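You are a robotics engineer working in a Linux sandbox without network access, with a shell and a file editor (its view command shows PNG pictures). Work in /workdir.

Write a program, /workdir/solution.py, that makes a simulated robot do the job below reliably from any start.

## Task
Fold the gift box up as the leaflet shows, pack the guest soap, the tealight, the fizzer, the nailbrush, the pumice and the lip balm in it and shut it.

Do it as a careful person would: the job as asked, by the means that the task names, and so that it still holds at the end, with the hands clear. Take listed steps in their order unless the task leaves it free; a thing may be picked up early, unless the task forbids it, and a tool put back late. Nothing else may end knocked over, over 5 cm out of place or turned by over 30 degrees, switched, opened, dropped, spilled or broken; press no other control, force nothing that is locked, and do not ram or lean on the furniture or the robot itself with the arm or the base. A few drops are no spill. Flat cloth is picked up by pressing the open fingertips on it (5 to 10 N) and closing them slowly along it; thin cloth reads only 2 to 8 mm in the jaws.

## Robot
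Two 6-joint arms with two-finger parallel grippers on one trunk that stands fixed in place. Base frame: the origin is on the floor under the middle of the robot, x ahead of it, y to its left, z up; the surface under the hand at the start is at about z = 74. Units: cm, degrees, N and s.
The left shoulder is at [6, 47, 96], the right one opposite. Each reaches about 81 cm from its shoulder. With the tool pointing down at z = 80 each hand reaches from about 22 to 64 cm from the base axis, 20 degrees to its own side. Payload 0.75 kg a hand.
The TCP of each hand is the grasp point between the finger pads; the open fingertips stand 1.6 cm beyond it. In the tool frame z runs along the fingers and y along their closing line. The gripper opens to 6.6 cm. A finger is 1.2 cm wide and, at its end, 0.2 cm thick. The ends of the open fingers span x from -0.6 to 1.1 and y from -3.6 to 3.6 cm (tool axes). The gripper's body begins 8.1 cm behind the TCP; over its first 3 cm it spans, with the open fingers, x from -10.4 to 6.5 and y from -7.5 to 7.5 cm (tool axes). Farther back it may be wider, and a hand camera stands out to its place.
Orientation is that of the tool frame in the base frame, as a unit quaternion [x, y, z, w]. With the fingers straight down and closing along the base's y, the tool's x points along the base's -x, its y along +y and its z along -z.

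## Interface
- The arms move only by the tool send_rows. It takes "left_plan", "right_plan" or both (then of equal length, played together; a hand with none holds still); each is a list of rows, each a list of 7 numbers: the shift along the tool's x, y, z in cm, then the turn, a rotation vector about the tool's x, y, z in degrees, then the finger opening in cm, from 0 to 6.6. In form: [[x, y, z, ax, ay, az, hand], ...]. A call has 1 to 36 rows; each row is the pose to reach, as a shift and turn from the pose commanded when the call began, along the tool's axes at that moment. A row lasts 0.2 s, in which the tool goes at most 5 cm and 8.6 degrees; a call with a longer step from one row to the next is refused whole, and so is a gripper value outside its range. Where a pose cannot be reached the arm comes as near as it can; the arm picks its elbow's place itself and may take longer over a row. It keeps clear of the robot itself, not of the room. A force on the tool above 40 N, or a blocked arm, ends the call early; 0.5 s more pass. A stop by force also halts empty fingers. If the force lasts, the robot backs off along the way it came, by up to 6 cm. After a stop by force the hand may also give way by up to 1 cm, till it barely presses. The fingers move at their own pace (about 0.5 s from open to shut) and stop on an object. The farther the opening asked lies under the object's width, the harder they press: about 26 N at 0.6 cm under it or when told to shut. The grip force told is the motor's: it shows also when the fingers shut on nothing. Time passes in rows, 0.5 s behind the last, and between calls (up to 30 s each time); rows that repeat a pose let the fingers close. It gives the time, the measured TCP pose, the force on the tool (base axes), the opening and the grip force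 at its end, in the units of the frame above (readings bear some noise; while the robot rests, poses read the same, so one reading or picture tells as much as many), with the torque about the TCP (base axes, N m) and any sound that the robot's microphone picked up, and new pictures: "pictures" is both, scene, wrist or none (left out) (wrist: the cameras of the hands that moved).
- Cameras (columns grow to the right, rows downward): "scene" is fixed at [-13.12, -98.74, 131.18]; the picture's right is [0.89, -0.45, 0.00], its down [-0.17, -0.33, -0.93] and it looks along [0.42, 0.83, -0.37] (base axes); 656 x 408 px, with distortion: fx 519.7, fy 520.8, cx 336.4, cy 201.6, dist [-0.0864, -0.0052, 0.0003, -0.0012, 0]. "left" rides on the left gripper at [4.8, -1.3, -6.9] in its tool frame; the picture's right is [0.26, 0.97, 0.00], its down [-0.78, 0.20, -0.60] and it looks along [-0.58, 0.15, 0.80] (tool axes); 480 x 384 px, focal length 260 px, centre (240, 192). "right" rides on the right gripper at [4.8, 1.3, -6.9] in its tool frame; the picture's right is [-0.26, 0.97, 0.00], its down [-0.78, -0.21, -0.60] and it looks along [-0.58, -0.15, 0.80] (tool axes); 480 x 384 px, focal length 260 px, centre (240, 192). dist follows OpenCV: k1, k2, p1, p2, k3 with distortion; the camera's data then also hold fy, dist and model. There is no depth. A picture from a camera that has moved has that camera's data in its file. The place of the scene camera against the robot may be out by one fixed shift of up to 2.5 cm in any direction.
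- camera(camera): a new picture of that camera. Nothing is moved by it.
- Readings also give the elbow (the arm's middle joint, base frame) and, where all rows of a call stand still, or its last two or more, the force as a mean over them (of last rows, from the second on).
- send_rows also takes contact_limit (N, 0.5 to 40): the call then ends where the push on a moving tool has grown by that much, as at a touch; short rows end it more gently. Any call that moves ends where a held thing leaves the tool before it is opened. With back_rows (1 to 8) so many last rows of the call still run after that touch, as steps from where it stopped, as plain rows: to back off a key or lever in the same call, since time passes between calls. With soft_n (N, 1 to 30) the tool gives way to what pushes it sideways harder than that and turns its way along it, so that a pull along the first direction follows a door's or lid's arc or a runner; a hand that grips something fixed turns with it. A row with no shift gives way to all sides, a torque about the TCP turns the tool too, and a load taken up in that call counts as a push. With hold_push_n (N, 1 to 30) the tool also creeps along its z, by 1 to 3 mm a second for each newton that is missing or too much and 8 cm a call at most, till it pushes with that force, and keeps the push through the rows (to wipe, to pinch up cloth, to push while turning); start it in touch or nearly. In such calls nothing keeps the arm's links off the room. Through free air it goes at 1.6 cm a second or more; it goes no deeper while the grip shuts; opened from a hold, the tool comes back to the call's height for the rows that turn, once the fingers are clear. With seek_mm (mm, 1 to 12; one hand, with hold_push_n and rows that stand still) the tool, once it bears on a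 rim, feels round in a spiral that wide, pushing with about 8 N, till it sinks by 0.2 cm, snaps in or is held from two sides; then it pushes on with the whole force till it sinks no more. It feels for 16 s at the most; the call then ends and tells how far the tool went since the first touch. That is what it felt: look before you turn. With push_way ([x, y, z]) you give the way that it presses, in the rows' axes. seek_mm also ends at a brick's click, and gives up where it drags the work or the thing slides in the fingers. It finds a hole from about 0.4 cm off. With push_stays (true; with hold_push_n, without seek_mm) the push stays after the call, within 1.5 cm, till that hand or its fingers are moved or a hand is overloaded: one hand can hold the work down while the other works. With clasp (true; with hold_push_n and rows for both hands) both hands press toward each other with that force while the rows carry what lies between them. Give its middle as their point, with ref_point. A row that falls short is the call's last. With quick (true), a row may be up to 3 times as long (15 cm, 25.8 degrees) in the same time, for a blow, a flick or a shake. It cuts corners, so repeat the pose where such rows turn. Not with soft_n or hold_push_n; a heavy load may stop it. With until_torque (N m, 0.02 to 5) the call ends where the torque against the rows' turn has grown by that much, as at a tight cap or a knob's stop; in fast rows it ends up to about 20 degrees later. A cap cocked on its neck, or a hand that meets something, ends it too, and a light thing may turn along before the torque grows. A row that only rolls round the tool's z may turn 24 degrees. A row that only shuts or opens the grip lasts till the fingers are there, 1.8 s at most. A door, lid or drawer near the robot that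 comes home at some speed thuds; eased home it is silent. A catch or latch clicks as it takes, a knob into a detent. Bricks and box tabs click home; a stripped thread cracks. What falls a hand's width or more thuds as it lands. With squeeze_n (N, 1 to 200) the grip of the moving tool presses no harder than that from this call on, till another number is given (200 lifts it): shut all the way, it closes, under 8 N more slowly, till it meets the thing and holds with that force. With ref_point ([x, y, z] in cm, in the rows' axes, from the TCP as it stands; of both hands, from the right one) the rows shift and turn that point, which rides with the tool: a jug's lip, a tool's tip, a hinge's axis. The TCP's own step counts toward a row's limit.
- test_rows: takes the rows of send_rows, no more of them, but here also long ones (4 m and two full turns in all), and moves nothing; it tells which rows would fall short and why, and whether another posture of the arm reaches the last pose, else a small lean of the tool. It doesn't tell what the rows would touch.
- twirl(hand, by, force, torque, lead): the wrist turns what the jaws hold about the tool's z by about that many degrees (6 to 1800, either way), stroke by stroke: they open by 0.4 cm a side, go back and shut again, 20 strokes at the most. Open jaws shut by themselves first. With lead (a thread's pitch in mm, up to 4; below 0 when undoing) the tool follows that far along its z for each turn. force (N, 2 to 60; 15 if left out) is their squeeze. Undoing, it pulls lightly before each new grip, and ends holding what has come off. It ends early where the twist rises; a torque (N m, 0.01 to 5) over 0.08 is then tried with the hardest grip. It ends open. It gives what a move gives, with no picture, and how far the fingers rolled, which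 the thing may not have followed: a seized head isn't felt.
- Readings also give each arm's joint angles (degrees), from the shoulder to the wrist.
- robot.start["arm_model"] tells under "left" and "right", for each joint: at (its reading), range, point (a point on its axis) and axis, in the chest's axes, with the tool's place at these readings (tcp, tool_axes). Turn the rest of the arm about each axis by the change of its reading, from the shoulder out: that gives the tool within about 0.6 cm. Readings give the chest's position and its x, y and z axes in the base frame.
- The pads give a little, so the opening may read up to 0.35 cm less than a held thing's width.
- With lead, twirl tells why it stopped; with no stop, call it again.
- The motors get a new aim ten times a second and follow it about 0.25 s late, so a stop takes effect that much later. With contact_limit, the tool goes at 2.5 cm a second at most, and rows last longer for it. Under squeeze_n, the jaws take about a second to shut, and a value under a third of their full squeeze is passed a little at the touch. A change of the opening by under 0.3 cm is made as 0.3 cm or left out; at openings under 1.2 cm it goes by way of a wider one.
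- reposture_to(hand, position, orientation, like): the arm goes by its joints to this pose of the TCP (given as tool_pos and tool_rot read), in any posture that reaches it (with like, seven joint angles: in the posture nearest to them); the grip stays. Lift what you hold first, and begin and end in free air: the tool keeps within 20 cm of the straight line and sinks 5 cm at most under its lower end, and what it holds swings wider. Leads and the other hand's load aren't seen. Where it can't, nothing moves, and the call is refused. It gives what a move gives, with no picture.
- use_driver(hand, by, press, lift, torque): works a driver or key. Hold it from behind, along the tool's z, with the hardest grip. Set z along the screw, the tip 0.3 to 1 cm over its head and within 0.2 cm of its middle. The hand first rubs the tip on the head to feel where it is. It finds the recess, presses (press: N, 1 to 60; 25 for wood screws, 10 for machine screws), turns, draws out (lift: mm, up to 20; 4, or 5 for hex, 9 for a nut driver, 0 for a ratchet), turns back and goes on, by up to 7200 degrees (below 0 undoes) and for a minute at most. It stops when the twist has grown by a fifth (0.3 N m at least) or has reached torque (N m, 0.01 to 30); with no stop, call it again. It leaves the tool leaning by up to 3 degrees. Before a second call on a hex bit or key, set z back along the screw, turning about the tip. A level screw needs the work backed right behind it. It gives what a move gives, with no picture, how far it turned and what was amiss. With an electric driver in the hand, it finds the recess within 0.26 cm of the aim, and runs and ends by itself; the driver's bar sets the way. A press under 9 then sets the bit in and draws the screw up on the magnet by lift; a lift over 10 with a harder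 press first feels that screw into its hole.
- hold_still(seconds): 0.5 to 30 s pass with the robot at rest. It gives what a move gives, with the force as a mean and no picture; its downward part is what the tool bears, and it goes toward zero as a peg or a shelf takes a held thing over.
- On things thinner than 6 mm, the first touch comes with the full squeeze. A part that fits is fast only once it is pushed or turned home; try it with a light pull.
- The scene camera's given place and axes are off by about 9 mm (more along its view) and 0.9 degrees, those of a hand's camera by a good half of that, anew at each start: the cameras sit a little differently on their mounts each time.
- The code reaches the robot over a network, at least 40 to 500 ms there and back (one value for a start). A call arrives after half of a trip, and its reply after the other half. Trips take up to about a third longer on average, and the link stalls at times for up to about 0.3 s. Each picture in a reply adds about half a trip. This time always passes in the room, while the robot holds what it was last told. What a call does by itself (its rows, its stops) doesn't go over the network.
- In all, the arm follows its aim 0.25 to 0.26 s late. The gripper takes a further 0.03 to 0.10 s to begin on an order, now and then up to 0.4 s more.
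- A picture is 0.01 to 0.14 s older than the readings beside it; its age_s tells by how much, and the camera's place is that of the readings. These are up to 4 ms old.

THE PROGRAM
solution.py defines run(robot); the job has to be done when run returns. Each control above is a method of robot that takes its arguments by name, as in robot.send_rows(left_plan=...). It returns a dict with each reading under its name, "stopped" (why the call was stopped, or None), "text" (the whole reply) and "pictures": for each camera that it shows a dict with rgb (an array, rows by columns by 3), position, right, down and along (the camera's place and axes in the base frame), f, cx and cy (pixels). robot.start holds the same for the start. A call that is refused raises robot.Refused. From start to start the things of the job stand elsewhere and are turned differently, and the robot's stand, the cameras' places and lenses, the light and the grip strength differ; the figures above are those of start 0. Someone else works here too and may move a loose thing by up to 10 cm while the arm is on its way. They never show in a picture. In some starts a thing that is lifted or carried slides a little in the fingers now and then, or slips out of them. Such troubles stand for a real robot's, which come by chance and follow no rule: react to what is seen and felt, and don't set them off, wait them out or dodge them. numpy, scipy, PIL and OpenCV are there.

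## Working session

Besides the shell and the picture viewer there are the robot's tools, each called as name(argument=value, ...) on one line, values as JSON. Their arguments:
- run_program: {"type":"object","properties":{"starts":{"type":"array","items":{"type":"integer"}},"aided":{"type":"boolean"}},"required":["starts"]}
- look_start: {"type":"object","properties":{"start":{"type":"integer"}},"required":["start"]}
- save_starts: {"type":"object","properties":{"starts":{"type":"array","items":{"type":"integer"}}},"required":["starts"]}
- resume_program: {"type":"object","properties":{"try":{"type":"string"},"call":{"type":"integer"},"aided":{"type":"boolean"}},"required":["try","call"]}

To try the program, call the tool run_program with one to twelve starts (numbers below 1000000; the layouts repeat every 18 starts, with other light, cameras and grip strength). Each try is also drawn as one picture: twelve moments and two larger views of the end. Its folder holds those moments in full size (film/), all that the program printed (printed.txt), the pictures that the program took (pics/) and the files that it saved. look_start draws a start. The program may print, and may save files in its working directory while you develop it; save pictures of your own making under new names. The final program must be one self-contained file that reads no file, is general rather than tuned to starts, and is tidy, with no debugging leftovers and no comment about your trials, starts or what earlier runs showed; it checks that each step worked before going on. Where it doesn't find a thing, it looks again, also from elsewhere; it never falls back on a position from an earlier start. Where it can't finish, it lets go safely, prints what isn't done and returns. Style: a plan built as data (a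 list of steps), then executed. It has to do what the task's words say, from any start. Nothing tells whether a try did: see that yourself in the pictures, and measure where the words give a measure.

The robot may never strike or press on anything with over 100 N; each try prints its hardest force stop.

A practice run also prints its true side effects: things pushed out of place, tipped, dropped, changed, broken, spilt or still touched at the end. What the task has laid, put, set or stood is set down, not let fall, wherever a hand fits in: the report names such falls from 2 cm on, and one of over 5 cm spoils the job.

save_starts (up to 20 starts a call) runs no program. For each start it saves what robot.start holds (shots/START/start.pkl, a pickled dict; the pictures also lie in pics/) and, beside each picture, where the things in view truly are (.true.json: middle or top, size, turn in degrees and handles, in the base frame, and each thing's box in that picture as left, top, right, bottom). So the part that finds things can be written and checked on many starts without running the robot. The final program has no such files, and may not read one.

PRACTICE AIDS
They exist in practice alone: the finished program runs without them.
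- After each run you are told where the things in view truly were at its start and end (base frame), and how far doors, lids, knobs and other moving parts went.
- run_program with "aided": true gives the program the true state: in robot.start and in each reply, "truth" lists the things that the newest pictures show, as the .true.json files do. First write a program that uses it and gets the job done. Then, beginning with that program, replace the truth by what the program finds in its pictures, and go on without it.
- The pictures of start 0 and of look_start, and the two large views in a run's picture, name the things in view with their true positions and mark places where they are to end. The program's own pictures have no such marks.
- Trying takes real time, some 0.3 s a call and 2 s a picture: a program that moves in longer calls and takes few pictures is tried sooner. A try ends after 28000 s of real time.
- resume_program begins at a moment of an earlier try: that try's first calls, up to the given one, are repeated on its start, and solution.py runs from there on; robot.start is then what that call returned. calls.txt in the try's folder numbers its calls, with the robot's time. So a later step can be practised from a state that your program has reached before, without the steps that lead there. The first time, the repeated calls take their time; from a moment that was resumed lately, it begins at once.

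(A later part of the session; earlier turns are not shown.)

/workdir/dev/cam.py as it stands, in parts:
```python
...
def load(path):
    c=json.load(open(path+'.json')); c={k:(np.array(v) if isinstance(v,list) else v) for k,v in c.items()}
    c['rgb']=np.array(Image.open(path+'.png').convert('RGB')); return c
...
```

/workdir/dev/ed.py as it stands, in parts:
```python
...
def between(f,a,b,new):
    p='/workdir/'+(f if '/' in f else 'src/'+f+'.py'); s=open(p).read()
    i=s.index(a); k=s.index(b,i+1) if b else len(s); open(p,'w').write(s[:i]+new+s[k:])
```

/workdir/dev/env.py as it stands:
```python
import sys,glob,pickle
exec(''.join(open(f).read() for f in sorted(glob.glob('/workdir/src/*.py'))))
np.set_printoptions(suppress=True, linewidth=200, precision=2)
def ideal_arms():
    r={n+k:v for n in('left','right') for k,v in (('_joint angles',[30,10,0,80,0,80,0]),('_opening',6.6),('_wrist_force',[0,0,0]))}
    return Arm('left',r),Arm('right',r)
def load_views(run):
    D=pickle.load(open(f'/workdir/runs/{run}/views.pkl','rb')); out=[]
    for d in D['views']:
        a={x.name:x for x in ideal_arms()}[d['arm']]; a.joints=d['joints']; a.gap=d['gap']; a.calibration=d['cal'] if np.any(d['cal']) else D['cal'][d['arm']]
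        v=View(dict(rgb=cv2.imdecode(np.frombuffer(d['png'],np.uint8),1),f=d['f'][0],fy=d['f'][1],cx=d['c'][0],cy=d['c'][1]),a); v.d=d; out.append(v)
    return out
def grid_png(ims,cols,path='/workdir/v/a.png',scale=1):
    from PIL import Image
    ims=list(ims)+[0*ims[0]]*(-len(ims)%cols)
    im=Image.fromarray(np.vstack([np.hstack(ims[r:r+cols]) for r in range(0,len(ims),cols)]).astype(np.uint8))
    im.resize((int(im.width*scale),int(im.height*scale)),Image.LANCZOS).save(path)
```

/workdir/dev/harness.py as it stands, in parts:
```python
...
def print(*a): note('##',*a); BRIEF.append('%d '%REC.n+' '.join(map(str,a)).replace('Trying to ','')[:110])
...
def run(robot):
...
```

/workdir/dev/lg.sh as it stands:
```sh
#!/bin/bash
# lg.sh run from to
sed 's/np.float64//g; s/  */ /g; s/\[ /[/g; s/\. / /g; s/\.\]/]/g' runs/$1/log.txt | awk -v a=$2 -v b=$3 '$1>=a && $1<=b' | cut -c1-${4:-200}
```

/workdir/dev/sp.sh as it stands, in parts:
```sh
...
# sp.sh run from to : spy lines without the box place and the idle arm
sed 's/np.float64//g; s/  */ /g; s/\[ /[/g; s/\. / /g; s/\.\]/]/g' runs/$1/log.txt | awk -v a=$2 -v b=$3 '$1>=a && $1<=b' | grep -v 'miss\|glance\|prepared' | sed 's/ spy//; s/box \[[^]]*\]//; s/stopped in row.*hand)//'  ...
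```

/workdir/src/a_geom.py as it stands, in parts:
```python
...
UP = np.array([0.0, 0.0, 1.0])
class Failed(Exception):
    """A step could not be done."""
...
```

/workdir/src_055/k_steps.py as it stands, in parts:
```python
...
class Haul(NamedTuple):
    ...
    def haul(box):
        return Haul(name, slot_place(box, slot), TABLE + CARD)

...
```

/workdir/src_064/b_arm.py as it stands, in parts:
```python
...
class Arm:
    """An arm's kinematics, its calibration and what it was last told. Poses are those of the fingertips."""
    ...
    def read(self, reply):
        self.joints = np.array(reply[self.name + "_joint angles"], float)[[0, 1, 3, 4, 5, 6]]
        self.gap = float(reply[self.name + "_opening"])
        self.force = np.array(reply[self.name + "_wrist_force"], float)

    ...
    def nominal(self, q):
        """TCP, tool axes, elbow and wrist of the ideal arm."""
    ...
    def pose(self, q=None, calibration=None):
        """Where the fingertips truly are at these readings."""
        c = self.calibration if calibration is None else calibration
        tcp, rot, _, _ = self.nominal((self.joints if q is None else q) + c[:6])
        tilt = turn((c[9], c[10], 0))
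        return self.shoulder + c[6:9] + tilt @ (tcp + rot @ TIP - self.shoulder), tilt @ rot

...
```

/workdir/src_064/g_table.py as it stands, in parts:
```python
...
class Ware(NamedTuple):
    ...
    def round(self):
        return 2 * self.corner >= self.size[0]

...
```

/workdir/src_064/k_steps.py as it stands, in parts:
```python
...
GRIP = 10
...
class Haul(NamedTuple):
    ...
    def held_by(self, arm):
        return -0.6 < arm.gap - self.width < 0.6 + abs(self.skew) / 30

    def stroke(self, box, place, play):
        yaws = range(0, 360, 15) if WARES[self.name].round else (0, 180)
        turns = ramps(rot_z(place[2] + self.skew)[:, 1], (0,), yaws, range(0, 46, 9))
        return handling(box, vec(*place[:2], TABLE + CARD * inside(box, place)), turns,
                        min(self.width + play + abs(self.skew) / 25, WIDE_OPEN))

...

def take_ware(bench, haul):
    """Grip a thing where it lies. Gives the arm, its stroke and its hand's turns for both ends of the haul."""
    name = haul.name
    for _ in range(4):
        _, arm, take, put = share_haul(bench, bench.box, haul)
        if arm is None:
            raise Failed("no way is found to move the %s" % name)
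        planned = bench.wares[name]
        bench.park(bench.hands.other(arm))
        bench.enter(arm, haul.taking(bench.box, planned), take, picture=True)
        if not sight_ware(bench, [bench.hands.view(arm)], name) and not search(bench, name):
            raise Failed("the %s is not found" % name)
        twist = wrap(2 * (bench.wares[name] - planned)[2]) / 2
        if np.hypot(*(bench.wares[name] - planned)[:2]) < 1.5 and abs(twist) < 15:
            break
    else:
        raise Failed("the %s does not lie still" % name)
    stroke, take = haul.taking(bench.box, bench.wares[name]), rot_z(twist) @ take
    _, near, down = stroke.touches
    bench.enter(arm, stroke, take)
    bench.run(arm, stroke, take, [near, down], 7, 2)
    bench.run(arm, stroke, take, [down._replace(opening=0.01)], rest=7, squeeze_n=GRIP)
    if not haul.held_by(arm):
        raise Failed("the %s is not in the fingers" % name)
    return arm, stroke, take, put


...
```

```bash
cd /workdir && dev/lg.sh 065_start80 370 392 170; echo; dev/lg.sh 065_start83 360 400 170; echo; dev/lg.sh 065_start85 336 360 170; echo;  dev/lg.sh 065_start85 440 460 170; echo; dev/lg.sh 065_start81 470 490 170; grep -l "left the tool" runs/064_*/printed.txt runs/06[0-3]_*/printed.txt
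```

```text
373 1010 glance l* #87 [(0.62)] err [0.1 -0.1 0.4] | WT=81 BAD WT 89/80 IW 89/99
374 1013 sight #88 guest soap True [43.27 38.2 162.5 ] [43.4 37.9 -17.7]
375 1015 sight #89 guest soap True [43.2 38.27 162.5 ] [43.4 37.9 -17.7]
378 1023 gap 3.45 of 3.5
379 1025 !! stopped in row 5 (left hand): the held thing left the tool; the commanded pose is now the []
379 1025 gap 0.00 of 3.5
379 1025 ## Trying to pack the guest soap: stopped in row 5 (left hand): the held thing left the tool; the commanded pose is now the measured one.
382 1031 glance l* #90 [(0.64)] err [0.2 -0.1 0.5] | BAD WT 89/80 IW 89/99
383 1034 sight #91 guest soap True [42.8 38.6 162.5] [43 38.3 -17.7]
384 1036 sight #92 guest soap True [42.8 38.6 162.5] [43 38.3 -17.7]
387 1044 gap 3.45 of 3.5
389 1049 glance l #93 [(0.81)] err [0.1 0.1 0.4] | BW=40 LBE=87 BAD WT 89/80 IW 89/99 lid 5/12
390 1052 gap 3.45 of 3.5

364 987 glance l* #88 [(0.59)] RS=93~2 BW=38~2 err [0 -0 -0] | BAD WT 89/80 IW 89/99
365 989 sight #89 guest soap True [37.2 23.73 145 ] [37.1 23.5 141.5]
368 998 gap 3.47 of 3.5
369 1000 !! stopped in row 5 (left hand): the held thing left the tool; the commanded pose is now the []
369 1000 gap 1.72 of 3.5
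369 1000 ## Trying to pack the guest soap: stopped in row 5 (left hand): the held thing left the tool; the commanded pose is now the measured one.
372 1006 glance l* #90 [(0.61)] err [0 -0 -0] | BAD WT 89/80 IW 89/99
373 1008 sight #91 guest soap True [37.13 23.67 155 ] [37 23.4 151.5]
374 1010 sight #92 guest soap True [37.14 23.73 152.5 ] [37 23.4 151.5]
377 1020 gap 3.45 of 3.5
379 1024 glance l #93 [(0.92)] err [0.1 0.1 -0.8] | BW=37 LBE=84 lid=10 BAD WT 89/80 IW 89/99
380 1027 gap 3.43 of 3.5
383 1032 glance l #94 [(0.88)] err [0.1 0.1 -0.6] | BAD WT 89/80 IW 89/99
383 1032 == step 12 pack the tealight
384 1036 sight #96 tealight True [48.47 29.53 0 ] [48.2 29.3 30.5]
387 1047 gap 0.07 of 3.8
387 1047 ## Trying to pack the tealight: the tealight is not in the fingers.
390 1054 glance l* #97 [(0.55)] err [0 -0 0] | BAD WT 89/80 IW 89/99
391 1057 sight #98 tealight True [48.73 19.4 0 ] [48.7 19.4 29.5]
392 1060 sight #99 tealight True [48.8 19.6 0 ] [48.7 19.4 29.5]
395 1068 gap 3.67 of 3.8
398 1076 DROP tealight 0.35 hand [-5.8 -8.1 8.5] now [-7.9 -11.7 1.9]
398 1076 gap 0.00 of 3.8
398 1076 ## Trying to pack the tealight: TEST drop 0.35.

337 803 glance r* #81 [(0.97)] BW=39~2 lid=13~2 err [0.1 0 0.5] | LFE=90 lid=11 BAD WT 89/80 IW 89/99 LFE 81/90
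337 803 == step 11 pack the guest soap
340 811 sight #82 guest soap True [40.33 24.67 140 ] [40.2 24.3 -41.3]
343 818 gap 3.46 of 3.5
344 820 !! stopped in row 5 (left hand): the held thing left the tool; the commanded pose is now the []
344 820 gap 1.98 of 3.5
344 820 ## Trying to pack the guest soap: stopped in row 5 (left hand): the held thing left the tool; the commanded pose is now the measured one.
347 825 glance l* #83 [(0.69)] err [0.2 -0 0.4] | BAD WT 89/80 IW 89/99 LFE 81/90
348 828 sight #84 guest soap True [38.46 24.6 37.5 ] [39.3 24 -51.3]
349 830 sight #85 guest soap True [39.4 24.34 130 ] [39.3 24 -51.3]
350 833 sight #86 guest soap True [39.27 24.33 130 ] [39.3 24 -51.3]
353 840 gap 3.46 of 3.5
355 845 glance l #87 [(0.77)] err [0.1 0.2 1.3] | BW=40 LBE=85 BAD WT 89/80 IW 89/99 LFE 81/90
356 848 gap 3.46 of 3.5
359 852 glance l #88 [(1.0)] err [0.1 0.3 0.7] | BAD WT 89/80 IW 89/99 LFE 81/90
359 852 == step 12 pack the tealight
360 856 sight #90 tealight True [43 32.4 0 ] [42.9 32 80.7]

440 1050 gap 3.15 of 3.2
444 1058 sight #119 pumice True [44 -38.4 135 ] [44.1 -38.4 134.7]
447 1066 gap 3.15 of 3.2
448 1068 !! stopped in row 5 (right hand): the held thing left the tool; the commanded pose is now the []
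448 1068 gap 0.00 of 3.2
448 1068 ## Trying to pack the pumice: stopped in row 5 (right hand): the held thing left the tool; the commanded pose is now the measured one.
451 1073 glance r* #120 [(0.84)] err [-0.1 0 0.1] | BAD WT 89/80
452 1077 sight #121 pumice True [43.67 -38.53 135 ] [44 -38.4 134.7]
453 1081 sight #122 pumice True [43.8 -38.46 135 ] [44 -38.4 134.7]
456 1088 gap 3.15 of 3.2
459 1097 DROP pumice 0.75 hand [-2.1 9.3 22.1] now [1.1 7.9 3 ]
459 1097 gap 0.00 of 3.2
459 1097 ## Trying to pack the pumice: TEST drop 0.75.

471 1203 glance r #114 [(0.96)] err [-0.2 -0 -0.9] | BAD WT 89/80 IW 89/99
471 1203 == step 16 pack the lip balm
472 1208 sight #116 lip balm True [57.07 -35.67 0 ] [57.2 -35.3 29.7]
475 1216 gap 3.89 of 4.0
476 1218 !! stopped in row 5 (right hand): the held thing left the tool; the commanded pose is now the []
476 1218 gap 2.12 of 4.0
476 1218 ## Trying to pack the lip balm: stopped in row 5 (right hand): the held thing left the tool; the commanded pose is now the measured one.
481 1226 glance l* #117 [(0.73)] err [0.1 0.2 -0.9] | BAD WT 89/80
483 1231 sight #118 lip balm True [56.47 -35.53 0 ] [56.5 -35.1 28.7]
486 1238 gap 3.89 of 4.0
489 1247 DROP lip balm 0.75 hand [1.9 -6.9 9 ] now [2.7 -4.5 2.2]
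489 1247 gap 0.00 of 4.0
489 1247 ## Trying to pack the lip balm: TEST drop 0.75.
```

```bash
cd /workdir && dev/lg.sh 065_start75 205 240 190; echo; dev/lg.sh 065_start81 310 335 190; echo;  dev/lg.sh 065_start81 370 440 150; grep -c "leant" runs/0[56]*/log.txt | grep -v ":0"
```

```text
205 556 glance r* #52 [(0.85)] RS=88~2 RBE=88~2 err [0.1 0.1 0.4] | RBE=89 BAD WT 90/80 IW 89/99
209 568 glance r* #53 [(0.8)] RS=89~2 err [-0 -0.1 0.8] | RS=91 BAD WT 90/80 IW 89/99
209 568 == step 7 fold the far wing of the lid
211 574 shift [40.9 -0.3 179.6] -> [40 7.5 170 ]
212 579 glance l #54 [(0.85)] err [0 -0 0.8] | BAD WT 90/80 IW 89/99
219 594 glance l* #55 [(0.92)] err [-0.1 0 0.3] | BAD WT 90/80 IW 89/99
220 600 glance l #56 [(0.96)] err [0 -0.1 0.4] | 
222 606 !! stopped in row 12 (left hand): the force on the tool passed its limit at 40 N (the reading []
222 606 ## Trying to fold the far wing of the lid: stopped in row 12 (left hand): the force on the tool passed its limit at 40 N (the readings are from after the stop); the commanded pose is
226 616 glance l* #57 [(0.62)] err [0.1 -0.1 0.2] | RBE=88 BAD WT 90/80 IW 89/99
227 620 glance l #58 [(1.0)] err [0.1 -0.1 0.4] | 
232 631 glance r #59 [(0.99)] err [0.1 -0 0 ] | 
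232 631 prepared right q [30 37 89 40 44 105] hold [64 55 75 -7 29 -130]
233 634 miss [0.29 0.07 0.34] F [7 8 19]
234 636 miss [0.41 0.02 0.06] F [9 9 15]
235 639 miss [-0.05 -0.24 0.01] F [-6 5 -3]
236 644 miss [3.23 -1.79 -0.35] F [-8 -7 -5]
237 647 glance r #60 [(0.97)] LW=2~4 err [-0 0 0.1] | 
238 650 miss [0.19 0.26 -0.04] F [7 7 15]
239 654 miss [0.05 -0.24 0.08] F [-6 5 -2]
240 658 miss [4.16 -2.47 -0.59] F [-10 -9 -6]

310 778 glance l #74 [(0.95)] err [-0.1 0.1 -0.6] | BAD WT 90/80 IW 89/99
310 778 prepared left q [45 28 97 23 47 109] hold [36 40 100 29 40 109]
317 795 glance l* #75 [(0.9)] BW=16~2 lid=4~3 err [-0 0 -0.4] | BW=20 BAD WT 90/80 IW 89/99
320 801 glance r #76 [(1.0)] err [-0.2 -0.1 -0.6] | BAD WT 90/80 IW 89/99
324 809 glance l #77 [(0.83)] err [-0.3 -0.2 -0 ] | BAD WT 90/80 IW 89/99
324 809 prepared left q [21 26 105 63 48 110] hold [36 40 100 29 40 109]
326 819 !! ['the right wrist leant on something, up to 5 N']
327 824 !! ['the right wrist leant on something, up to 5 N']
328 825 glance l* #78 [(0.81)] BW=41~2 lid=12~3 err [-0 -0.1 -0.4] | LF=63 BAD WT 90/80 IW 89/99
328 825 == step 11 pack the guest soap
332 839 sight #79 guest soap True [67 20.93 10 ] [66.7 21.1 9.7]
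335 847 gap 3.46 of 3.5

371 937 sight #88 tealight True [25.87 21.93 0 ] [25.8 21.9 40.7]
374 951 gap 3.67 of 3.8
376 958 DROP tealight 0.0 hand [-14.5 19.7 9 ] now [-14.4 19.7 0.8]
376 958 gap 0.00 of 3.8
376 958 ## Trying to pack the tealight: TEST drop 0.00.
380 967 glance r* #89 [(0.77)] err [0.1 0.1 -0.6] | BAD WT 90/80 IW 89/99
382 973 sight #90 tealight True [26.13 21.73 0 ] [26 21.7 41.7]
385 982 gap 3.67 of 3.8
387 989 glance l #91 [0.0] err [-1.3 4.7 -4.6] | BW=32 BAD WT 90/80 IW 89/99 BW 39/32
388 992 glance r* #92 [(0.45), (0.89)] err [-0.1 0.2 0.2] | BAD WT 90/80 IW 89/99
389 994 gap 3.67 of 3.8
392 1003 gap 3.67 of 3.8
395 1008 ## Trying to pack the tealight: the box has moved.
398 1015 glance r* #93 [(0.72)] err [-0.1 0.1 -0.4] | BAD WT 90/80 IW 89/99
400 1022 sight #94 tealight True [26.2 22 0 ] [26.2 22 44.7]
403 1032 gap 0.00 of 3.8
403 1032 ## Trying to pack the tealight: the tealight is not in the fingers.
406 1039 glance r* #95 [(0.71)] err [-0 0.1 -0.5] | BAD WT 90/80 IW 89/99
408 1044 sight #96 tealight True [25.2 14.67 0 ] [25.2 14.6 44.7]
408 1044 ## Trying to pack the tealight: no way is found to move the tealight.
411 1052 glance r* #97 [(0.73)] err [-0 0.1 -0.4] | BAD WT 90/80 IW 89/99
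411 1052 shift [38.4 -4.6 -5.7] -> [38.5 5 0 ]
413 1057 glance l #98 [(0.7)] LS=90~2 err [0.1 0 -0.5] | BAD WT 90/80 IW 89/99
420 1071 glance r* #99 [(0.92)] err [-0.1 0 -0.1] | BW=33 BAD WT 90/80 IW 89/99
422 1076 sight #100 tealight True [25.4 14.87 0 ] [25.2 14.6 44.7]
425 1085 gap 3.71 of 3.8
427 1090 glance l #101 [(0.91)] err [0.1 0.2 -0.7] | BW=29 RFE=90 BAD WT 90/80 IW 89/99
428 1093 gap 3.67 of 3.8
431 1098 glance l #102 [(0.91)] err [0.1 0.2 -0.5] | BAD WT 90/80 IW 89/99
431 1098 == step 13 pack the fizzer
432 1104 sight #104 fizzer True [30.73 35.87 0 ] [30.5 35.6 -24.3]
435 1112 gap 3.89 of 4.0
437 1120 glance l #105 [(0.86)] err [-0.1 0.2 -0.4] | BAD WT 90/80 IW 89/99
438 1123 gap 3.89 of 4.0
runs/055_start1/log.txt:2
runs/056_start18/log.txt:2
runs/056_start31/log.txt:2
runs/061_start43/log.txt:2
runs/063_start35/log.txt:2
runs/065_start81/log.txt:2
```

```bash
cd /workdir && sed -n '1,174p' src/i_folds.py; grep -n "def room" -B42 -A22 src/d_box.py
```

```text
# ---------------------------------------------------------------- the strokes that fold the box

def torque(panel, angle, rest=0.0):
    """What a crease resists with at an angle, in N cm; up to where it was bent before, it is a spring."""
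    rest = max(rest, 0.0)
    before = 13 + rest / 0.6
    return (PANELS[panel].half * np.interp(max(angle, before), (13, 90, 160), (3.2, 3.5, 5.6))
            * np.clip((angle - rest) / (before - rest), 0.05, 1))


def bearing(box, point, rise, force, states):
    """The touches of a hold: open fingers above a point shut and press on it, clear of the box in some states."""
    return [Touch(point + rise * UP, box, opening=WIDE_OPEN), Touch(point + rise * UP, box),
            *(Touch(point + 0.7 * UP, state) for state in (*states, box)),
            Touch(point, box, -5 * UP), Touch(point, box, -force * UP)]


def holding(box, x, y, force, states=()):
    """Shut fingers that press the card to the table."""
    return Stroke(bearing(box, box.point(x, y, CARD), 8, force, states), pointers((20, 30, 38)))


def sliding(box, place):
    """Shut fingers press on the middle of the flat blank and draw it over the table."""
    end = box.at(place)
    begin, stop = box.point(0, 5, CARD), end.point(0, 5, CARD)
    pull = 2.5 * unit(stop - begin) - 7 * UP
    return Stroke([*bearing(box, begin, 8, 7, ())[:3], Touch(begin, box, -7 * UP),
                   Touch(begin, box, pull), Touch(stop, end, pull), Touch(stop, end, -7 * UP),
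                   Touch(stop + 0.7 * UP, end), Touch(stop + 7 * UP, end)], pointers((20, 30, 38)))


def carrying(box, side, place):
    """The fingers take a standing side and lead the box over the table."""
    def at(share, opening, out=2.4):
        spin = share * wrap(place[2] - box.place[2])
        state = box.at((*(box.place + share * (place - box.place))[:2], box.place[2] + spin))
        return Touch(state.on(side, 2.4) + (out - 2.4) * UP, state, opening=opening, pitch=rot_z(spin))

    touches = [at(0, WIDE_OPEN, 9), at(0, 3, 8), at(0, 3), *(at(share, 0.01) for share in np.linspace(0, 1, 5)), at(1, 3), at(1, 3, 8)]
    return Stroke(touches, ramps(box.way(1, 0), (0,), spins=range(-40, 41, 5)), NONE, (side,))


def prying(box, panel, along, hinge, push, overhang):
    """A finger slides up to a flat panel's edge, sinks its pad below it, pushes on it, lifts it and lets it down.
    Where the edge hangs over that of the table, the finger sinks without being pressed."""
    length, away = PANELS[panel].length, 1.3
    out = box.bent({hinge: 0, panel: 0}).frame(panel)[1][:, 0]
    edge = box.on(panel, length, along, -CARD / 2) * (1, 1, 0) + TABLE * UP
    lever = (edge - box.frame(hinge)[0]) @ out
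    down, sink = (5, 5) if overhang else (2, 20)
    touches = [Touch(edge + away * out + 6 * UP, box), Touch(edge + away * out + UP, box),
               Touch(edge + away * out, box, -6 * UP), Touch(edge + 0.6 * out, box, -(down + 1) * UP - 4 * out),
               *(Touch(edge, box, -force * UP - push * out) for force in (down, sink, down))]
    for a in (4, 8, 12, 17, 24, 32):
        state = box.bent({hinge: box.angles[hinge] + a})
        point = edge + state.on(panel, length, along) - box.on(panel, length, along)
        touches.append(Touch(point, state, (torque(hinge, a) / lever + 4 - down - push * sin(a)) * UP - push * out,
                             pitch=turn(min(1.5 * a, 15) * np.cross(UP, out))))
    touches += [touches[-1]._replace(force=NONE), Touch(point + (away + 1.2) * out, box),
                Touch(edge + (away + 0.2) * out + 2 * UP, box)]
    touches = [touch._replace(opening=WIDE_OPEN) for touch in touches]
    return Stroke(touches, ramps(-out, (5,)), -out, (panel,))


def bending(box, panel, along, under, angle):
    """A finger gets so far under a panel's raised edge, carries it up and over, and goes back."""
    length, begin = PANELS[panel].length, box.angles[panel]
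    out = box.bent({panel: 0}).frame(panel)[1][:, 0]

    def at(a, share=1.0):
        state = box.bent({panel: a})
        normal = state.frame(panel)[1][:, 2]
        if a < 90:
            point = state.on(panel, length, along, -CARD / 2)
            return Touch(point - UP * min(under, point[2] - TABLE - 0.1), state, share * torque(panel, a, begin) / length * normal)
        return Touch(state.on(panel, length - under, along, -CARD / 2), state,
                     share * torque(panel, a, begin) / (length - under + 0.3) * normal, normal)

    first = at(min(begin, 89), 0).point
    start = [Touch(first + 1.5 * out + 6 * UP, box), Touch(first + 1.5 * out, box), Touch(first, box, -5 * out)]
    over = [at(a) for a in (30, 45, 60, 75) if a > begin + 5] + [at(a) for a in np.linspace(90, angle, 5)]
    back = [at(angle - 25, 0.5), at(angle - 50, 0.2), at(angle - 80, 0), at(angle - 100, 0)]
    back.append(back[-1]._replace(point=back[-1].point + 5 * UP))
    touches = [touch._replace(opening=WIDE_OPEN) for touch in start + over + back]
    return Stroke(touches, ramps(-out, (8, 14, 20, 28), (0, -12, 12)), -out, (panel,))


def sweeping(box, ear, angle):
    """Shut fingers push an ear round its upright crease, low and far out so that its side stays, and go back."""
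    side, radius = PANELS[ear].parent, PANELS[ear].length - 1.3

    def at(a, away=0.0, push=1.0):
        state = box.bent({ear: a})
        crease, axes = state.frame(ear)
        point = crease + radius * axes[:, 0] - (CARD / 2 + away) * axes[:, 2]
        return Touch(point - 0.9 * UP, state, push * torque(ear, a, begin) / radius * axes[:, 2], axes[:, 2], span=1.8)

    begin = box.angles[ear]
    first, last = at(begin, 1.5, 0), at(angle - 85, 0.8, 0)
    touches = [at(a) for a in np.linspace(begin + 5, angle, 8)] + [at(angle - 25, 0, 0.5), at(angle - 50, 0, 0), last]
    touches = [first._replace(point=first.point + 6 * UP), first, *touches]
    done = box.bent({ear: 90, side: 90})
    inward, end = done.frame(side)[1][:, 2], np.sign(PANELS[ear].crease[1]) * 6.3
    for along, off, force in ((1.7 * end, 2, 0), (end, 2, 0), (end, CARD / 2, 4), (end, 2, 0)):
        touches.append(Touch(done.on(side, 3.2, along, -off), done, force * inward, inward, span=1.8))
    touches.append(touches[-1]._replace(point=touches[-1].point + 5 * UP))
    return Stroke(touches, pointers((30, 38, 45), -box.bent({ear: 0}).frame(ear)[1][:, 0], 15), UP, (ear, side))


def rolling(box, ease=0.0):
    """One finger raises the front wall and turns the inner wall over, while the other bears inward on the front wall;
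    then they pinch the two together. A wall that is half rolled already is taken between the fingers instead.
    The front wall leans out a little, and by the ease more, while the inner wall passes over the ears."""
    out = box.way(0, -1)
    under, rest = box.point(0, -17.3, 0.3), box.angles["wall top"] + box.angles["inner wall"]

    def tilted(angle):
        return turn(angle * np.cross(UP, out))

    def round_wall(wall, away, back=0.0):
        now = box.bent({"front wall": wall})
        outer = now.on("front wall", 3, 0, -CARD / 2 - away)
        return Touch(outer + tilted(40) @ (back * UP - WIDE_OPEN * out), now, opening=WIDE_OPEN, pitch=tilted(40))

    if rest > 45:
        begin = box.angles["front wall"]
        touches = [*(round_wall(begin, 0.85, back) for back in (9, 4, 0)),
                   *(round_wall(wall, 0) for wall in np.linspace(begin, 88, 4))]
    else:
        touches = [Touch(under + 1.5 * out + 6 * UP, box, pitch=tilted(40)),
                   Touch(under + 1.5 * out, box, pitch=tilted(40)), Touch(under, box, -2 * out, pitch=tilted(40))]
        for wall, opening in ((25, 0), (40, 1.5), (55, 3.0), (72, 4.5)):
            now = box.bent(rolled(wall, 13))
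            touches.append(Touch(now.on("inner wall", 4.63, 0, -CARD / 2) - 1.6 * UP, now,
                                 3.3 * now.frame("inner wall")[1][:, 2], -UP, opening, tilted(40)))
    folds = (30, 90, 40), (50, 88, 40), (70, 86, 35), (90, 86, 25), (110, 87, 10), (128, 89, 0), (143, 90, 0)
    for fold, wall, tilt in folds[sum(int(rest > passed) for passed in (45, 55)):]:
        now = box.bent(rolled(wall - ease * (60 < fold < 120), fold))
        lever = np.interp(fold, (30, 110, 143), (3.3, 3.4, 4.4))
        normal, point = now.frame("inner wall")[1][:, 2], now.on("inner wall", lever, 0, -CARD / 2)
        force = 24 / lever * normal * torque("inner wall", fold, rest) / torque("inner wall", fold)
        opening = (((now.on("front wall", 4, 0, -CARD / 2) - point) @ out) / cos(tilt)
                   + np.interp(fold, (30, 50, 110), (2, 1.2, 0)))
        if fold > 90:
            force = force * UP - (3 if fold < 120 else 5) * out
        touches.append(Touch(point, now, force, normal, opening, tilted(tilt)))
    for opening, press in ((3.3, 7), (2.5, 2), (1.8, 0), (1.2, 0)):
        touches.append(Touch(box.point(0, opening - 7.55, CARD), now, -press * UP - 4 * out, opening=opening))
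    return Stroke(touches, ramps(out, (0,), spins=range(-30, 31, 5)), out, ("front wall", "wall top", "inner wall"))


def astride(box, height, opening, down=0.0, out=0.0, tilt=0.0):
    """The fingers on both sides of the doubled front wall; with a tilt the inner one is the higher."""
    return Touch(box.point(0, opening / 2 - 7.15, height), box, box.way(0, -out, -down), opening=opening,
                 pitch=turn(box.way(tilt, 0)))


def on_front(box, height, force=0.0):
    """Shut fingers on the front wall's top, or above it."""
    return Touch(box.point(0, -6.85, 5.1 + height), box, -force * UP)


def on_lid(box, wall, lid, reach, force, away=0.0):
    """Shut fingers that press on the lid's outer face."""
    state = box.bent({"back wall": wall, "lid": lid})
    normal = state.frame("lid")[1][:, 2]
    return Touch(state.on("lid", reach, 0, -CARD / 2 - away), state, force * normal, normal)


def on_flap(box, lid, flap, away=0.0):
    """Shut fingers with the flap's end on their back, where it can slide."""
110-        return [(self.on(name, panel.length / 2), self.frame(name)[1], vec(panel.length / 2, panel.half, CARD / 2))
111-                for name, panel in PANELS.items() if name not in without and "tab" not in name]
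112-
113-
114-# ---------------------------------------------------------------- the hands' shape and what is in their way
115-
116-ROBOT_BODY = [(vec(0, 0, 76), np.eye(3), vec(19.7, 70, 9)), (vec(0, 0, 100), np.eye(3), vec(12, 35, 40))]
117-
118-
119-def finger_points(opening):
120-    """Points on the edges of the fingers, from the middle of the fingertips, and the room that each wants."""
121-    points = [(x, side * (opening / 2 + y), -d, 0.09 * d - 0.12)
122-              for side in (1, -1) for d in (0, 0.6, 1.2, 1.9, 2.7, 3.6, 4.6, 5.7, 7)
123-              for x in (-0.47 - 0.35 * d, 0.47 + 0.21 * d) for y in (0, min(0.26 + 0.41 * d, 2.2))]
124-    return np.array(points)
125-
126-
127-def hand_balls(opening):
128-    """Balls that fill the hand: middle and radius. The first eight are the fingers."""
129-    fingers = [(-0.07 * d, side * (opening / 2 + 0.6 * r), -d, r) for d, r in ((1, 0.8), (3, 1.4), (5.5, 2), (8, 2.2))
130-               for side in (1, -1)]
131-    rail = [(-0.4, y, -11.2, 2.3) for y in (-5.6, -2.8, 0, 2.8, 5.6)]
132-    return np.array(fingers + rail + [(-8.4, 0, -11, 3), (-4.5, 0, -12.5, 2.5), (4.4, 0, -9.3, 2.6),
133-                                      (0, 0, -14.5, 3.7), (0, 0, -18, 3.5), (0, 0, -21.6, 3.5)])
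134-
135-
136-def placed(shape, tips, rots):
137-    """A shape's points at one or many poses of the fingertips."""
138-    return np.asarray(tips)[..., None, :] + shape[:, :3] @ np.swapaxes(rots, -1, -2)
139-
140-
141-def distance(points, blocks):
142-    """How far each point is from the nearest block."""
143-    flat = points.reshape(-1, 3)
144-    nearest = np.full(len(flat), np.inf)
145-    for middle, axes, half in blocks:
146-        x, y, z = np.abs(axes.T @ flat.T - (middle @ axes)[:, None]) - half[:, None]
147-        outside = np.sqrt(np.maximum(x, 0) ** 2 + np.maximum(y, 0) ** 2 + np.maximum(z, 0) ** 2)
148-        nearest = np.minimum(nearest, outside + np.minimum(np.maximum(np.maximum(x, y), z), 0))
149-    return nearest.reshape(points.shape[:-1])
150-
151-
152:def room(tips, rots, opening, blocks, for_fingers=None):
153-    """The room that the hand has at each pose: that of its fingers beyond what they want, and that of its body."""
154-    fingers, body = finger_points(opening), hand_balls(opening)[8:]
155-    points, balls = placed(fingers, tips, rots), placed(body, tips, rots)
156-    fine = np.minimum(distance(points, blocks if for_fingers is None else for_fingers), points[..., 2] - TABLE)
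157-    rough = np.minimum(distance(balls, blocks + ROBOT_BODY), balls[..., 2] - TABLE)
158-    return (fine - fingers[:, 3]).min(-1), (rough - body[:, 3]).min(-1)
159-
160-
161-def apart(tips, rots, opening, other):
162-    """The gap between a hand at each pose and the other arm's hand as it stands."""
163-    mine, theirs = hand_balls(opening), hand_balls(other.opening)
164-    gaps = cdist(placed(mine, tips, rots).reshape(-1, 3), placed(theirs, *other.pose())) - theirs[:, 3]
165-    return (gaps.min(1).reshape(len(tips), -1) - mine[:, 3]).min(1)
```

```bash
cd /workdir && grep -B3 "leant" runs/055_start1/log.txt runs/056_start18/log.txt runs/056_start31/log.txt runs/061_start43/log.txt runs/063_start35/log.txt | grep -E "leant|prepared" | sed 's/np.float64//g; s/  */ /g' | cut -c1-170; cat > dev/t1.py <<'E'
exec(open('/workdir/dev/env.py').read())
import pickle
L=pickle.load(open('runs/065_start81/log.pkl','rb'))
for e in L:
    if e['n'] in (325,326,327):
        r=e['reply']; kw=e['kw']
        print(e['n'],[l for l in r['text'].split('\n') if 'lean' in l])
        for side in('left','right'):
            a=Arm(side,r); a.calibration=e['arms'][side]['cal']; p,R=a.pose(); print('   ',side,'tip',p.round(2),'z-axis',R[:,2].round(2),'x',R[:,0].round(2),'wrist',a.nominal(a.joints)[3].round(1),'F',r[side+'_wrist_force'])
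L=pickle.load(open('runs/065_start75/log.pkl','rb'))
for e in L:
    if e['n'] in (220,221,222,228,229,230):
        r=e['reply']; kw=e['kw']
        print(e['n'],r['stopped'])
        for side in('left',):
            a=Arm(side,r); a.calibration=e['arms'][side]['cal']; p,R=a.pose(); print('   ',side,len(kw.get(side+'_plan',[])),'tip',p.round(2),'goal',a.pose(e['arms'][side]['aim'])[0].round(2),'z-axis',R[:,2].round(2),'x',R[:,0].round(2),'F',r[side+'_wrist_force'],a.joints)
E
python dev/t1.py
```

```text
runs/055_start1/log.txt-338 820 prepared left q [ 10. 25. 109. 57. 67. 10.] hold [ 56. 46. 86. -23. 38. 139.]
runs/055_start1/log.txt:340 830 !! ['the right forearm leant on something, up to 6 N']
runs/055_start1/log.txt:341 835 !! ['the right forearm leant on something, up to 6 N']
runs/056_start18/log.txt-307 859 prepared right q [ 19. 35. 89. 50. 58. 115.] hold [ 39. 40. 99. 28. 36. 127.]
runs/056_start18/log.txt:309 869 !! ['the left wrist leant on something, up to 5 N']
runs/056_start18/log.txt:310 874 !! ['the left wrist leant on something, up to 5 N']
runs/056_start31/log.txt-344 862 prepared right q [ 20. 35. 90. 61. 48. -115.] hold [ 36. 39. 101. 29. 35. 124.]
runs/056_start31/log.txt:346 872 !! ['the left wrist leant on something, up to 7 N']
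runs/056_start31/log.txt:347 877 !! ['the left wrist leant on something, up to 6 N']
runs/061_start43/log.txt-325 841 prepared right q [ 15. 36. 93. 67. 58. 126.] hold [ 37. 39. 101. 29. 33. 122.]
runs/061_start43/log.txt:327 852 !! ['the left wrist leant on something, up to 9 N']
runs/061_start43/log.txt:328 856 !! ['the left wrist leant on something, up to 8 N']
runs/063_start35/log.txt:249 699 !! ['the right forearm leant on something, up to 9 N']
runs/063_start35/log.txt:250 703 !! ['the right forearm leant on something, up to 9 N']
325 []
    left tip [40.59 -5.51 84.74] z-axis [ 0.05 -0.72 -0.69] x [ 0.68 -0.49  0.55] wrist [39.6 10.2 99.2] F [-8.3, 9.7, 2.6]
    right tip [ 39.71 -14.81  74.73] z-axis [-0.09  0.33 -0.94] x [0.1  0.94 0.32] wrist [ 41.4 -21.6  94.5] F [1.2, -4.7, 21.1]
326 ['the right wrist leant on something, up to 5 N']
    left tip [40.65 -7.44 83.32] z-axis [ 0.05 -0.72 -0.69] x [ 0.67 -0.49  0.55] wrist [39.6  8.2 97.8] F [-10.2, 20.0, 8.4]
    right tip [ 39.72 -14.85  74.71] z-axis [-0.09  0.33 -0.94] x [0.1  0.94 0.32] wrist [ 41.4 -21.6  94.5] F [-7.7, -8.5, 22.0]
327 ['the right wrist leant on something, up to 5 N']
    left tip [44.46 11.42 93.16] z-axis [ 0.06 -0.72 -0.69] x [ 0.68 -0.48  0.55] wrist [ 43.2  27.1 107.6] F [0.1, -0.7, -5.8]
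    right tip [ 39.69 -14.87  74.63] z-axis [-0.09  0.33 -0.94] x [0.11 0.94 0.32] wrist [ 41.4 -21.6  94.4] F [-4.0, -4.6, 21.4]
220 None
    left 19 tip [ 31.45 -11.09  83.08] goal [ 31.71 -11.18  83.13] z-axis [ 0.25 -0.43 -0.87] x [ 0.7  -0.54  0.47] F [-0.4, 3.3, 3.3] [  67.8   44.2   70.1   -8.5   39.6 -147.1]
221 None
    left 8 tip [34.13 -8.52 75.23] goal [34.08 -8.9  75.27] z-axis [ 0.25 -0.43 -0.87] x [ 0.7  -0.54  0.46] F [-5.3, 11.0, 3.7] [  63.9   50.2   75.2   -6.7   28.5 -150.9]
222 stopped in row 12 (left hand): the force on the tool passed its limit at 40 N (the readings are from after the stop); the commanded pose is now the measured one
    left 12 tip [34.27 -9.1  75.21] goal [33.01 -6.62 69.87] z-axis [ 0.26 -0.44 -0.86] x [ 0.7  -0.52  0.48] F [2.0, -5.6, -1.5] [  64.1   50.8   74.6   -7.5   27.2 -149.8]
228 None
    left 8 tip [34.33 -9.05 75.24] goal [34.08 -9.13 75.26] z-axis [ 0.25 -0.43 -0.87] x [ 0.89 -0.25  0.38] F [-5.1, 7.2, 4.6] [  64.1   51.1   73.4   -6.9   29.  -130.3]
229 None
    left 12 tip [34.5  -9.18 75.07] goal [33.02 -6.84 69.84] z-axis [ 0.26 -0.44 -0.86] x [ 0.89 -0.24  0.39] F [-6.1, 14.8, 34.8] [  64.1   51.4   73.5   -7.7   27.9 -129.2]
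230 None
    left 1 tip [34.42 -9.18 75.01] goal [33.02 -6.84 69.84] z-axis [ 0.25 -0.43 -0.86] x [ 0.89 -0.25  0.39] F [-7.5, 18.3, 29.8] [  64.1   51.6   73.    -7.1   28.7 -130.2]
```

```bash
cd /workdir && cat dev/build.py dev/ed.py; sed -n '120,140p' dev/harness.py; ls exp; python - <<'E'
import re
p='src/k_steps.py'; s=open(p).read()
old='''    bench.run(arm, stroke, take, [down._replace(opening=0.01)], rest=7, squeeze_n=GRIP)
    if not haul.held_by(arm):
        raise Failed("the %s is not in the fingers" % name)
    return arm, stroke, take, put
'''
new='''    grip(bench, haul, arm, stroke, take)
    return arm, stroke, take, put
'''
assert old in s; s=s.replace(old,new)
old='''def take_ware(bench, haul):'''
new='''def grip(bench, haul, arm, stroke, turn_of_hand):
    """Shut the fingers gently; where they stop short because their tips drag on the floor, raise them a little."""
    down = stroke.touches[-1]
    for rise in (0, 0.4, 0.8, 1.2):
        bench.run(arm, stroke, turn_of_hand, [down._replace(point=down.point + rise * UP, opening=0.01)],
                  rest=7, squeeze_n=GRIP)
        if arm.gap < haul.width + 0.15 + abs(haul.skew) / 30:
            break
    if not haul.held_by(arm):
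        raise Failed("the %s is not in the fingers" % haul.name)


def take_ware(bench, haul):'''
s=s.replace(old,new)
open(p,'w').write(s)
E
grep -h "gap .* of" runs/06[1-5]_*/log.txt | awk '{d=$4-$6; b=sprintf("%.1f",d); c[b]++} END{for(k in c) print k,c[k]}' | sort -n | tr '\n' ';'
```

```text
# usage: build.py "python settings or file" [run:checkpoint ...]
import sys,glob,base64,zlib,pickle,os
src=''.join(open(f).read() for f in sorted(glob.glob('/workdir/src/*.py')))
state=[]
for a in sys.argv[2:]:
    run,ck=a.split(':'); raw=open(f'/workdir/runs/{run}/ck_{ck}.pkl','rb').read(); state.append(base64.b64encode(zlib.compress(raw)).decode())
    print(run,'resume call',pickle.loads(raw)['n'])
extra=open(sys.argv[1]).read() if os.path.exists(sys.argv[1]) else sys.argv[1]
out=src+'\nSTATE=%r\n'%state+open('/workdir/dev/harness.py').read()+'\n'+extra+'\n'
compile(out,'solution.py','exec'); open('/workdir/solution.py','w').write(out)
def edit(f,*pairs):
    p='/workdir/'+(f if '/' in f else 'src/'+f+'.py'); s=open(p).read()
    for a,b in zip(pairs[::2],pairs[1::2]):
        assert s.count(a)==1,(f,s.count(a),a[:70]); s=s.replace(a,b)
    open(p,'w').write(s)
def between(f,a,b,new):
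    p='/workdir/'+(f if '/' in f else 'src/'+f+'.py'); s=open(p).read()
    i=s.index(a); k=s.index(b,i+1) if b else len(s); open(p,'w').write(s[:i]+new+s[k:])
            if not attempt(b,plan[k],TRIES): break
        else: k+=1; checkpoint(b,str(k),k)
        attempt(b,Step('clear',finish),1)
    except Exception: print(traceback.format_exc()[-700:]); BRIEF.append(LOG[-1][-400:])
    finally:
        BRIEF.append('reached step %d, call %d, t %.0f, real %.0f'%(k,REC.n,REC.t,time.time()-t0)); save(b)
TRIES=6
drop.py
e1.py
e10.py
e11.py
e12.py
e13.py
e14.py
e15.py
e16.py
e17.py
e18.py
e19.py
e2.py
e20.py
e21.py
e22.py
e23.py
e24.py
e25.py
e26.py
e27.py
e28.py
e29.py
e3.py
e30.py
e31.py
e32.py
e4.py
e5.py
e6.py
e7.py
e8.py
e9.py
front.py
lib.py
sq.py
-4.0 18;-3.9 1;-3.8 10;-3.7 1;-3.5 6;-3.2 8;-2.8 5;-2.7 1;-2.2 1;-1.9 1;-1.8 1;-1.5 4;-0.2 6;-0.1 306;-0.0 62;0.0 2;0.1 6;0.2 5;0.3 1;0.9 1;1.5 1;1.6 2;2.0 1;2.3 1;
```

```bash
cd /workdir && grep "gap .* of" runs/06[1-5]_*/log.txt | awk '{d=$4-$6; if (d>0.04 && d<0.6) print}' | cut -c1-100; cat > dev/t1.py <<'E'
exec(open('/workdir/dev/env.py').read())
import pickle,glob
rows=[]
for f in sorted(glob.glob('runs/06[1-5]_*/log.pkl')):
    L=pickle.load(open(f,'rb'))
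    for p,e in zip(L,L[1:]):
        if e['kw'].get('squeeze_n')==10:
            r=e['reply']; side='right' if 'right_plan' in e['kw'] else 'left'
            a=Arm(side,p['reply']); a.calibration=e['arms'][side]['cal']; t,R=a.pose(); g=a.pose(p['arms'][side]['aim'])[0]
            rows.append((f[5:16],e['n'],round(t[2]-g[2],2),p['reply'][side+'_mean force'][2],r[side+'_opening'],r[side+'_finger_force'],round(r['time']-p['reply']['time'],1),round(float(np.degrees(np.arccos(-R[2,2]))))))
print(len(rows))
for r in sorted(rows,key=lambda r:-r[3])[:25]: print(r)
print(np.percentile([r[3] for r in rows],[5,25,50,75,90,95]))
E
python dev/t1.py
```

```text
runs/061_start40/log.txt:336 900 gap 3.54 of 3.5
runs/061_start45/log.txt:338 952 gap 3.66 of 3.5
runs/061_start45/log.txt:341 959 gap 3.56 of 3.5
runs/063_start44/log.txt:364 952 gap 3.61 of 3.5
runs/063_start44/log.txt:367 958 gap 3.59 of 3.5
runs/063_start58/log.txt:346 906 gap 3.66 of 3.5
runs/063_start58/log.txt:349 914 gap 3.56 of 3.5
runs/065_start76/log.txt:346 924 gap 3.56 of 3.5
runs/065_start80/log.txt:337 924 gap 3.67 of 3.5
runs/065_start80/log.txt:340 931 gap 3.65 of 3.5
runs/065_start80/log.txt:359 980 gap 3.80 of 3.5
runs/065_start80/log.txt:362 986 gap 3.75 of 3.5
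runs/065_start81/log.txt:533 1373 gap 4.18 of 4.0
237
('065_start77', 458, np.float64(0.14), 22.04, 5.45, 8.0, 7.2, 28)
('065_start77', 451, np.float64(0.18), 21.78, 5.95, 8.0, 7.2, 27)
('065_start77', 444, np.float64(0.13), 21.41, 5.57, 9.2, 7.1, 27)
('065_start81', 504, np.float64(3.91), 21.39, 0.0, 3.9, 7.0, 13)
('065_start77', 465, np.float64(0.18), 21.35, 6.31, 8.7, 7.2, 27)
('065_start77', 430, np.float64(0.18), 18.51, 4.9, 7.1, 7.2, 27)
('065_start77', 437, np.float64(0.16), 18.36, 5.64, 7.4, 7.1, 27)
('065_start81', 525, np.float64(1.67), 16.93, 0.0, 1.9, 6.6, 19)
('065_start84', 438, np.float64(0.86), 16.41, 3.86, 9.7, 3.1, 9)
('065_start81', 513, np.float64(1.59), 14.48, 0.0, 10.8, 7.1, 28)
('065_start75', 373, np.float64(-0.06), 12.06, 3.44, 9.5, 5.5, 0)
('063_start41', 341, np.float64(0.1), 11.82, 3.46, 8.6, 4.9, 0)
('063_start41', 402, np.float64(0.11), 11.52, 3.87, 9.6, 3.9, 36)
('061_start43', 396, np.float64(0.09), 11.04, 3.86, 10.7, 3.5, 27)
('065_start80', 419, np.float64(0.06), 10.05, 2.75, 10.0, 4.4, 18)
('063_start57', 350, np.float64(-0.05), 9.82, 3.44, 8.0, 4.6, 18)
('065_start83', 377, np.float64(0.06), 9.8, 3.45, 9.5, 4.8, 0)
('065_start81', 533, np.float64(0.81), 9.24, 4.18, 7.8, 2.9, 10)
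('065_start82', 383, np.float64(-0.03), 9.23, 2.76, 8.4, 5.1, 0)
('063_start41', 393, np.float64(0.11), 9.18, 0.0, 3.5, 6.1, 36)
('065_start83', 387, np.float64(0.22), 8.9, 0.07, 4.4, 7.2, 18)
('065_start81', 385, np.float64(0.04), 8.72, 3.67, 8.2, 4.3, 36)
('065_start81', 403, np.float64(-0.0), 8.59, 0.0, 25.9, 7.1, 36)
('063_start41', 351, np.float64(0.27), 8.52, 3.68, 8.5, 4.7, 19)
('065_start85', 520, np.float64(0.24), 8.49, 0.0, 22.4, 6.2, 18)
[ 2.85  3.22  4.34  6.27  8.5  11.58]
```

```bash
cd /workdir && python - <<'E'
exec(open('dev/ed.py').read())
between('k_steps','def grip(','def take_ware','''def grip(bench, haul, arm, stroke, turn_of_hand):
    """Shut the fingers gently; where they stop short because their tips drag on the floor, raise them a little."""
    down = stroke.touches[-1]
    for rise in (0, 0.4, 0.8):
        bench.run(arm, stroke, turn_of_hand, [down._replace(point=down.point + rise * UP, opening=0.01)],
                  rest=7, squeeze_n=GRIP)
        if haul.held_by(arm):
            return
        if arm.gap < haul.width:
            break
    raise Failed("the %s is not in the fingers" % haul.name)


''')
E
python dev/build.py "" 065_start77:16
```

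```text
065_start77 resume call 426
```

resume_program(try="065_start77", call=426, aided=true)

```text
start 77: the program ran to its end; ended at 1199 s after 31 calls; force stops 0; side effects: gift light was dropped, not set down; tealight was let fall 8 cm into its place; picture: runs/066_start77/film.png
truly, at the start (base frame, cm): gift box middle [35.9, 0.7, 74.1], turned -166.0 degrees; guest soap middle [31.9, 25.0, 74.9], turned 123.0 degrees; gift box inside top [36.0, 0.5, 74.3], turned -166.0 degrees; tealight middle [41.6, 26.9, 74.8], turned -153.0 degrees; fizzer middle [54.6, 26.5, 74.9], turned 27.0 degrees; nailbrush middle [63.1, -43.4, 74.9], turned -1.0 degrees; pumice middle [54.2, -31.5, 74.9], turned -18.0 degrees; lip balm middle [29.9, -33.2, 74.9], turned 54.0 degrees; gift box right lid wing middle [30.4, -20.6, 74.1], turned to 0.0 degrees (shut 90.0, open 0.0); gift box lid middle [40.5, -17.8, 74.1], turned to 0.0 degrees (shut 90.0, open 0.0); gift box lid flap middle [42.6, -26.3, 74.1], turned to 0.0 degrees (shut 90.0, open 0.0); gift box back wall middle [38.3, -8.8, 74.1], turned to -0.0 degrees (shut 90.0, open 0.0); gift box left lid wing middle [50.8, -15.5, 74.1], turned to 0.0 degrees (shut 90.0, open 0.0); gift box front wall middle [33.6, 10.2, 74.1], turned to -0.0 degrees (shut 90.0, open 0.0); gift box wall top middle [32.9, 12.8, 74.1], turned to -0.0 degrees (shut 90.0, open 0.0); gift box inner wall middle [32.3, 15.4, 74.1], turned to 0.0 degrees (shut 90.0, open 0.0)
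truly, at the end (base frame, cm): gift box middle [35.5, -9.2, 74.1], turned -177.0 degrees; guest soap middle [40.1, -11.0, 75.2], turned -91.0 degrees; gift box inside top [35.6, -9.3, 74.3], turned -177.0 degrees; tealight middle [30.0, -6.6, 75.1], turned -129.0 degrees; fizzer middle [34.2, -6.3, 75.2], turned -155.0 degrees; nailbrush middle [35.5, -12.1, 75.2], turned 92.0 degrees; pumice middle [30.9, -12.6, 75.2], turned -89.0 degrees; lip balm middle [39.7, -5.9, 75.2], turned 42.0 degrees; gift box back wall middle [35.9, -16.7, 76.5], turned to 87.5 degrees (shut 90.0, open 0.0); gift box left back ear middle [42.3, -16.0, 76.5], turned to 89.5 degrees (shut 90.0, open 0.0); gift box right back ear middle [29.4, -16.5, 76.5], turned to 89.4 degrees (shut 90.0, open 0.0); gift box lid middle [35.6, -9.9, 78.5], turned to 95.2 degrees (shut 90.0, open 0.0); gift box left lid wing middle [44.2, -9.3, 76.7], turned to 92.0 degrees (shut 90.0, open 0.0); gift box left side middle [44.7, -8.7, 76.5], turned to 90.8 degrees (shut 90.0, open 0.0); gift box right lid wing middle [26.8, -10.0, 76.7], turned to 88.2 degrees (shut 90.0, open 0.0); gift box right side middle [26.4, -9.6, 76.5], turned to 90.5 degrees (shut 90.0, open 0.0)
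truly, parts that move: gift box right lid wing turns from 90 (shut) to 0 (open) degrees: 0 at the start, 0 to 172 on the way, 88.2 at the end; gift box lid turns from 90 (shut) to 0 (open) degrees: 0 at the start, -3.5 to 95.2 on the way, 95.2 at the end; gift box lid flap turns from 90 (shut) to 0 (open) degrees: 0 at the start, 0 to 122.1 on the way, 84.4 at the end; gift box back wall turns from 90 (shut) to 0 (open) degrees: -0 at the start, -0.3 to 90.6 on the way, 87.5 at the end; gift box left lid wing turns from 90 (shut) to 0 (open) degrees: 0 at the start, 0 to 172 on the way, 92 at the end; gift box front wall turns from 90 (shut) to 0 (open) degrees: -0 at the start, -0 to 90.6 on the way, 89.5 at the end; gift box wall top turns from 90 (shut) to 0 (open) degrees: -0 at the start, -1.5 to 98.7 on the way, 81.1 at the end; gift box inner wall turns from 90 (shut) to 0 (open) degrees: 0 at the start, -1.1 to 109.8 on the way, 98 at the end
reached step 18, call 457, t 1199, real 317
```

```bash
cd /workdir && head -8 runs/066_start77/log.txt | cut -c1-150; cp -r src src_066; python dev/build.py ""
```

```text
426 1105 == step 16 pack the lip balm
427 1110 sight #0 lip balm True [ 30.   -33.33   0.  ] [ 30.3 -33.5  53.7]
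430 1121 gap 5.21 of 4.0
431 1123 gap 3.86 of 4.0
433 1130 glance r #1 [np.float64(0.85)]  err [-0.1 -0.2  0.1] | BW=38 FW=90 IW=99 LBE=87 LFE=90 LS=91 RFE=90 WT=80 BAD WT 89/80 IW 89/99
434 1134 gap 3.86 of 4.0
437 1139 glance r #2 [np.float64(0.78)]  err [-0.2 -0.2 -0.1] |  BAD WT 89/80 IW 89/99
437 1139 == step 17 shut the lid
```

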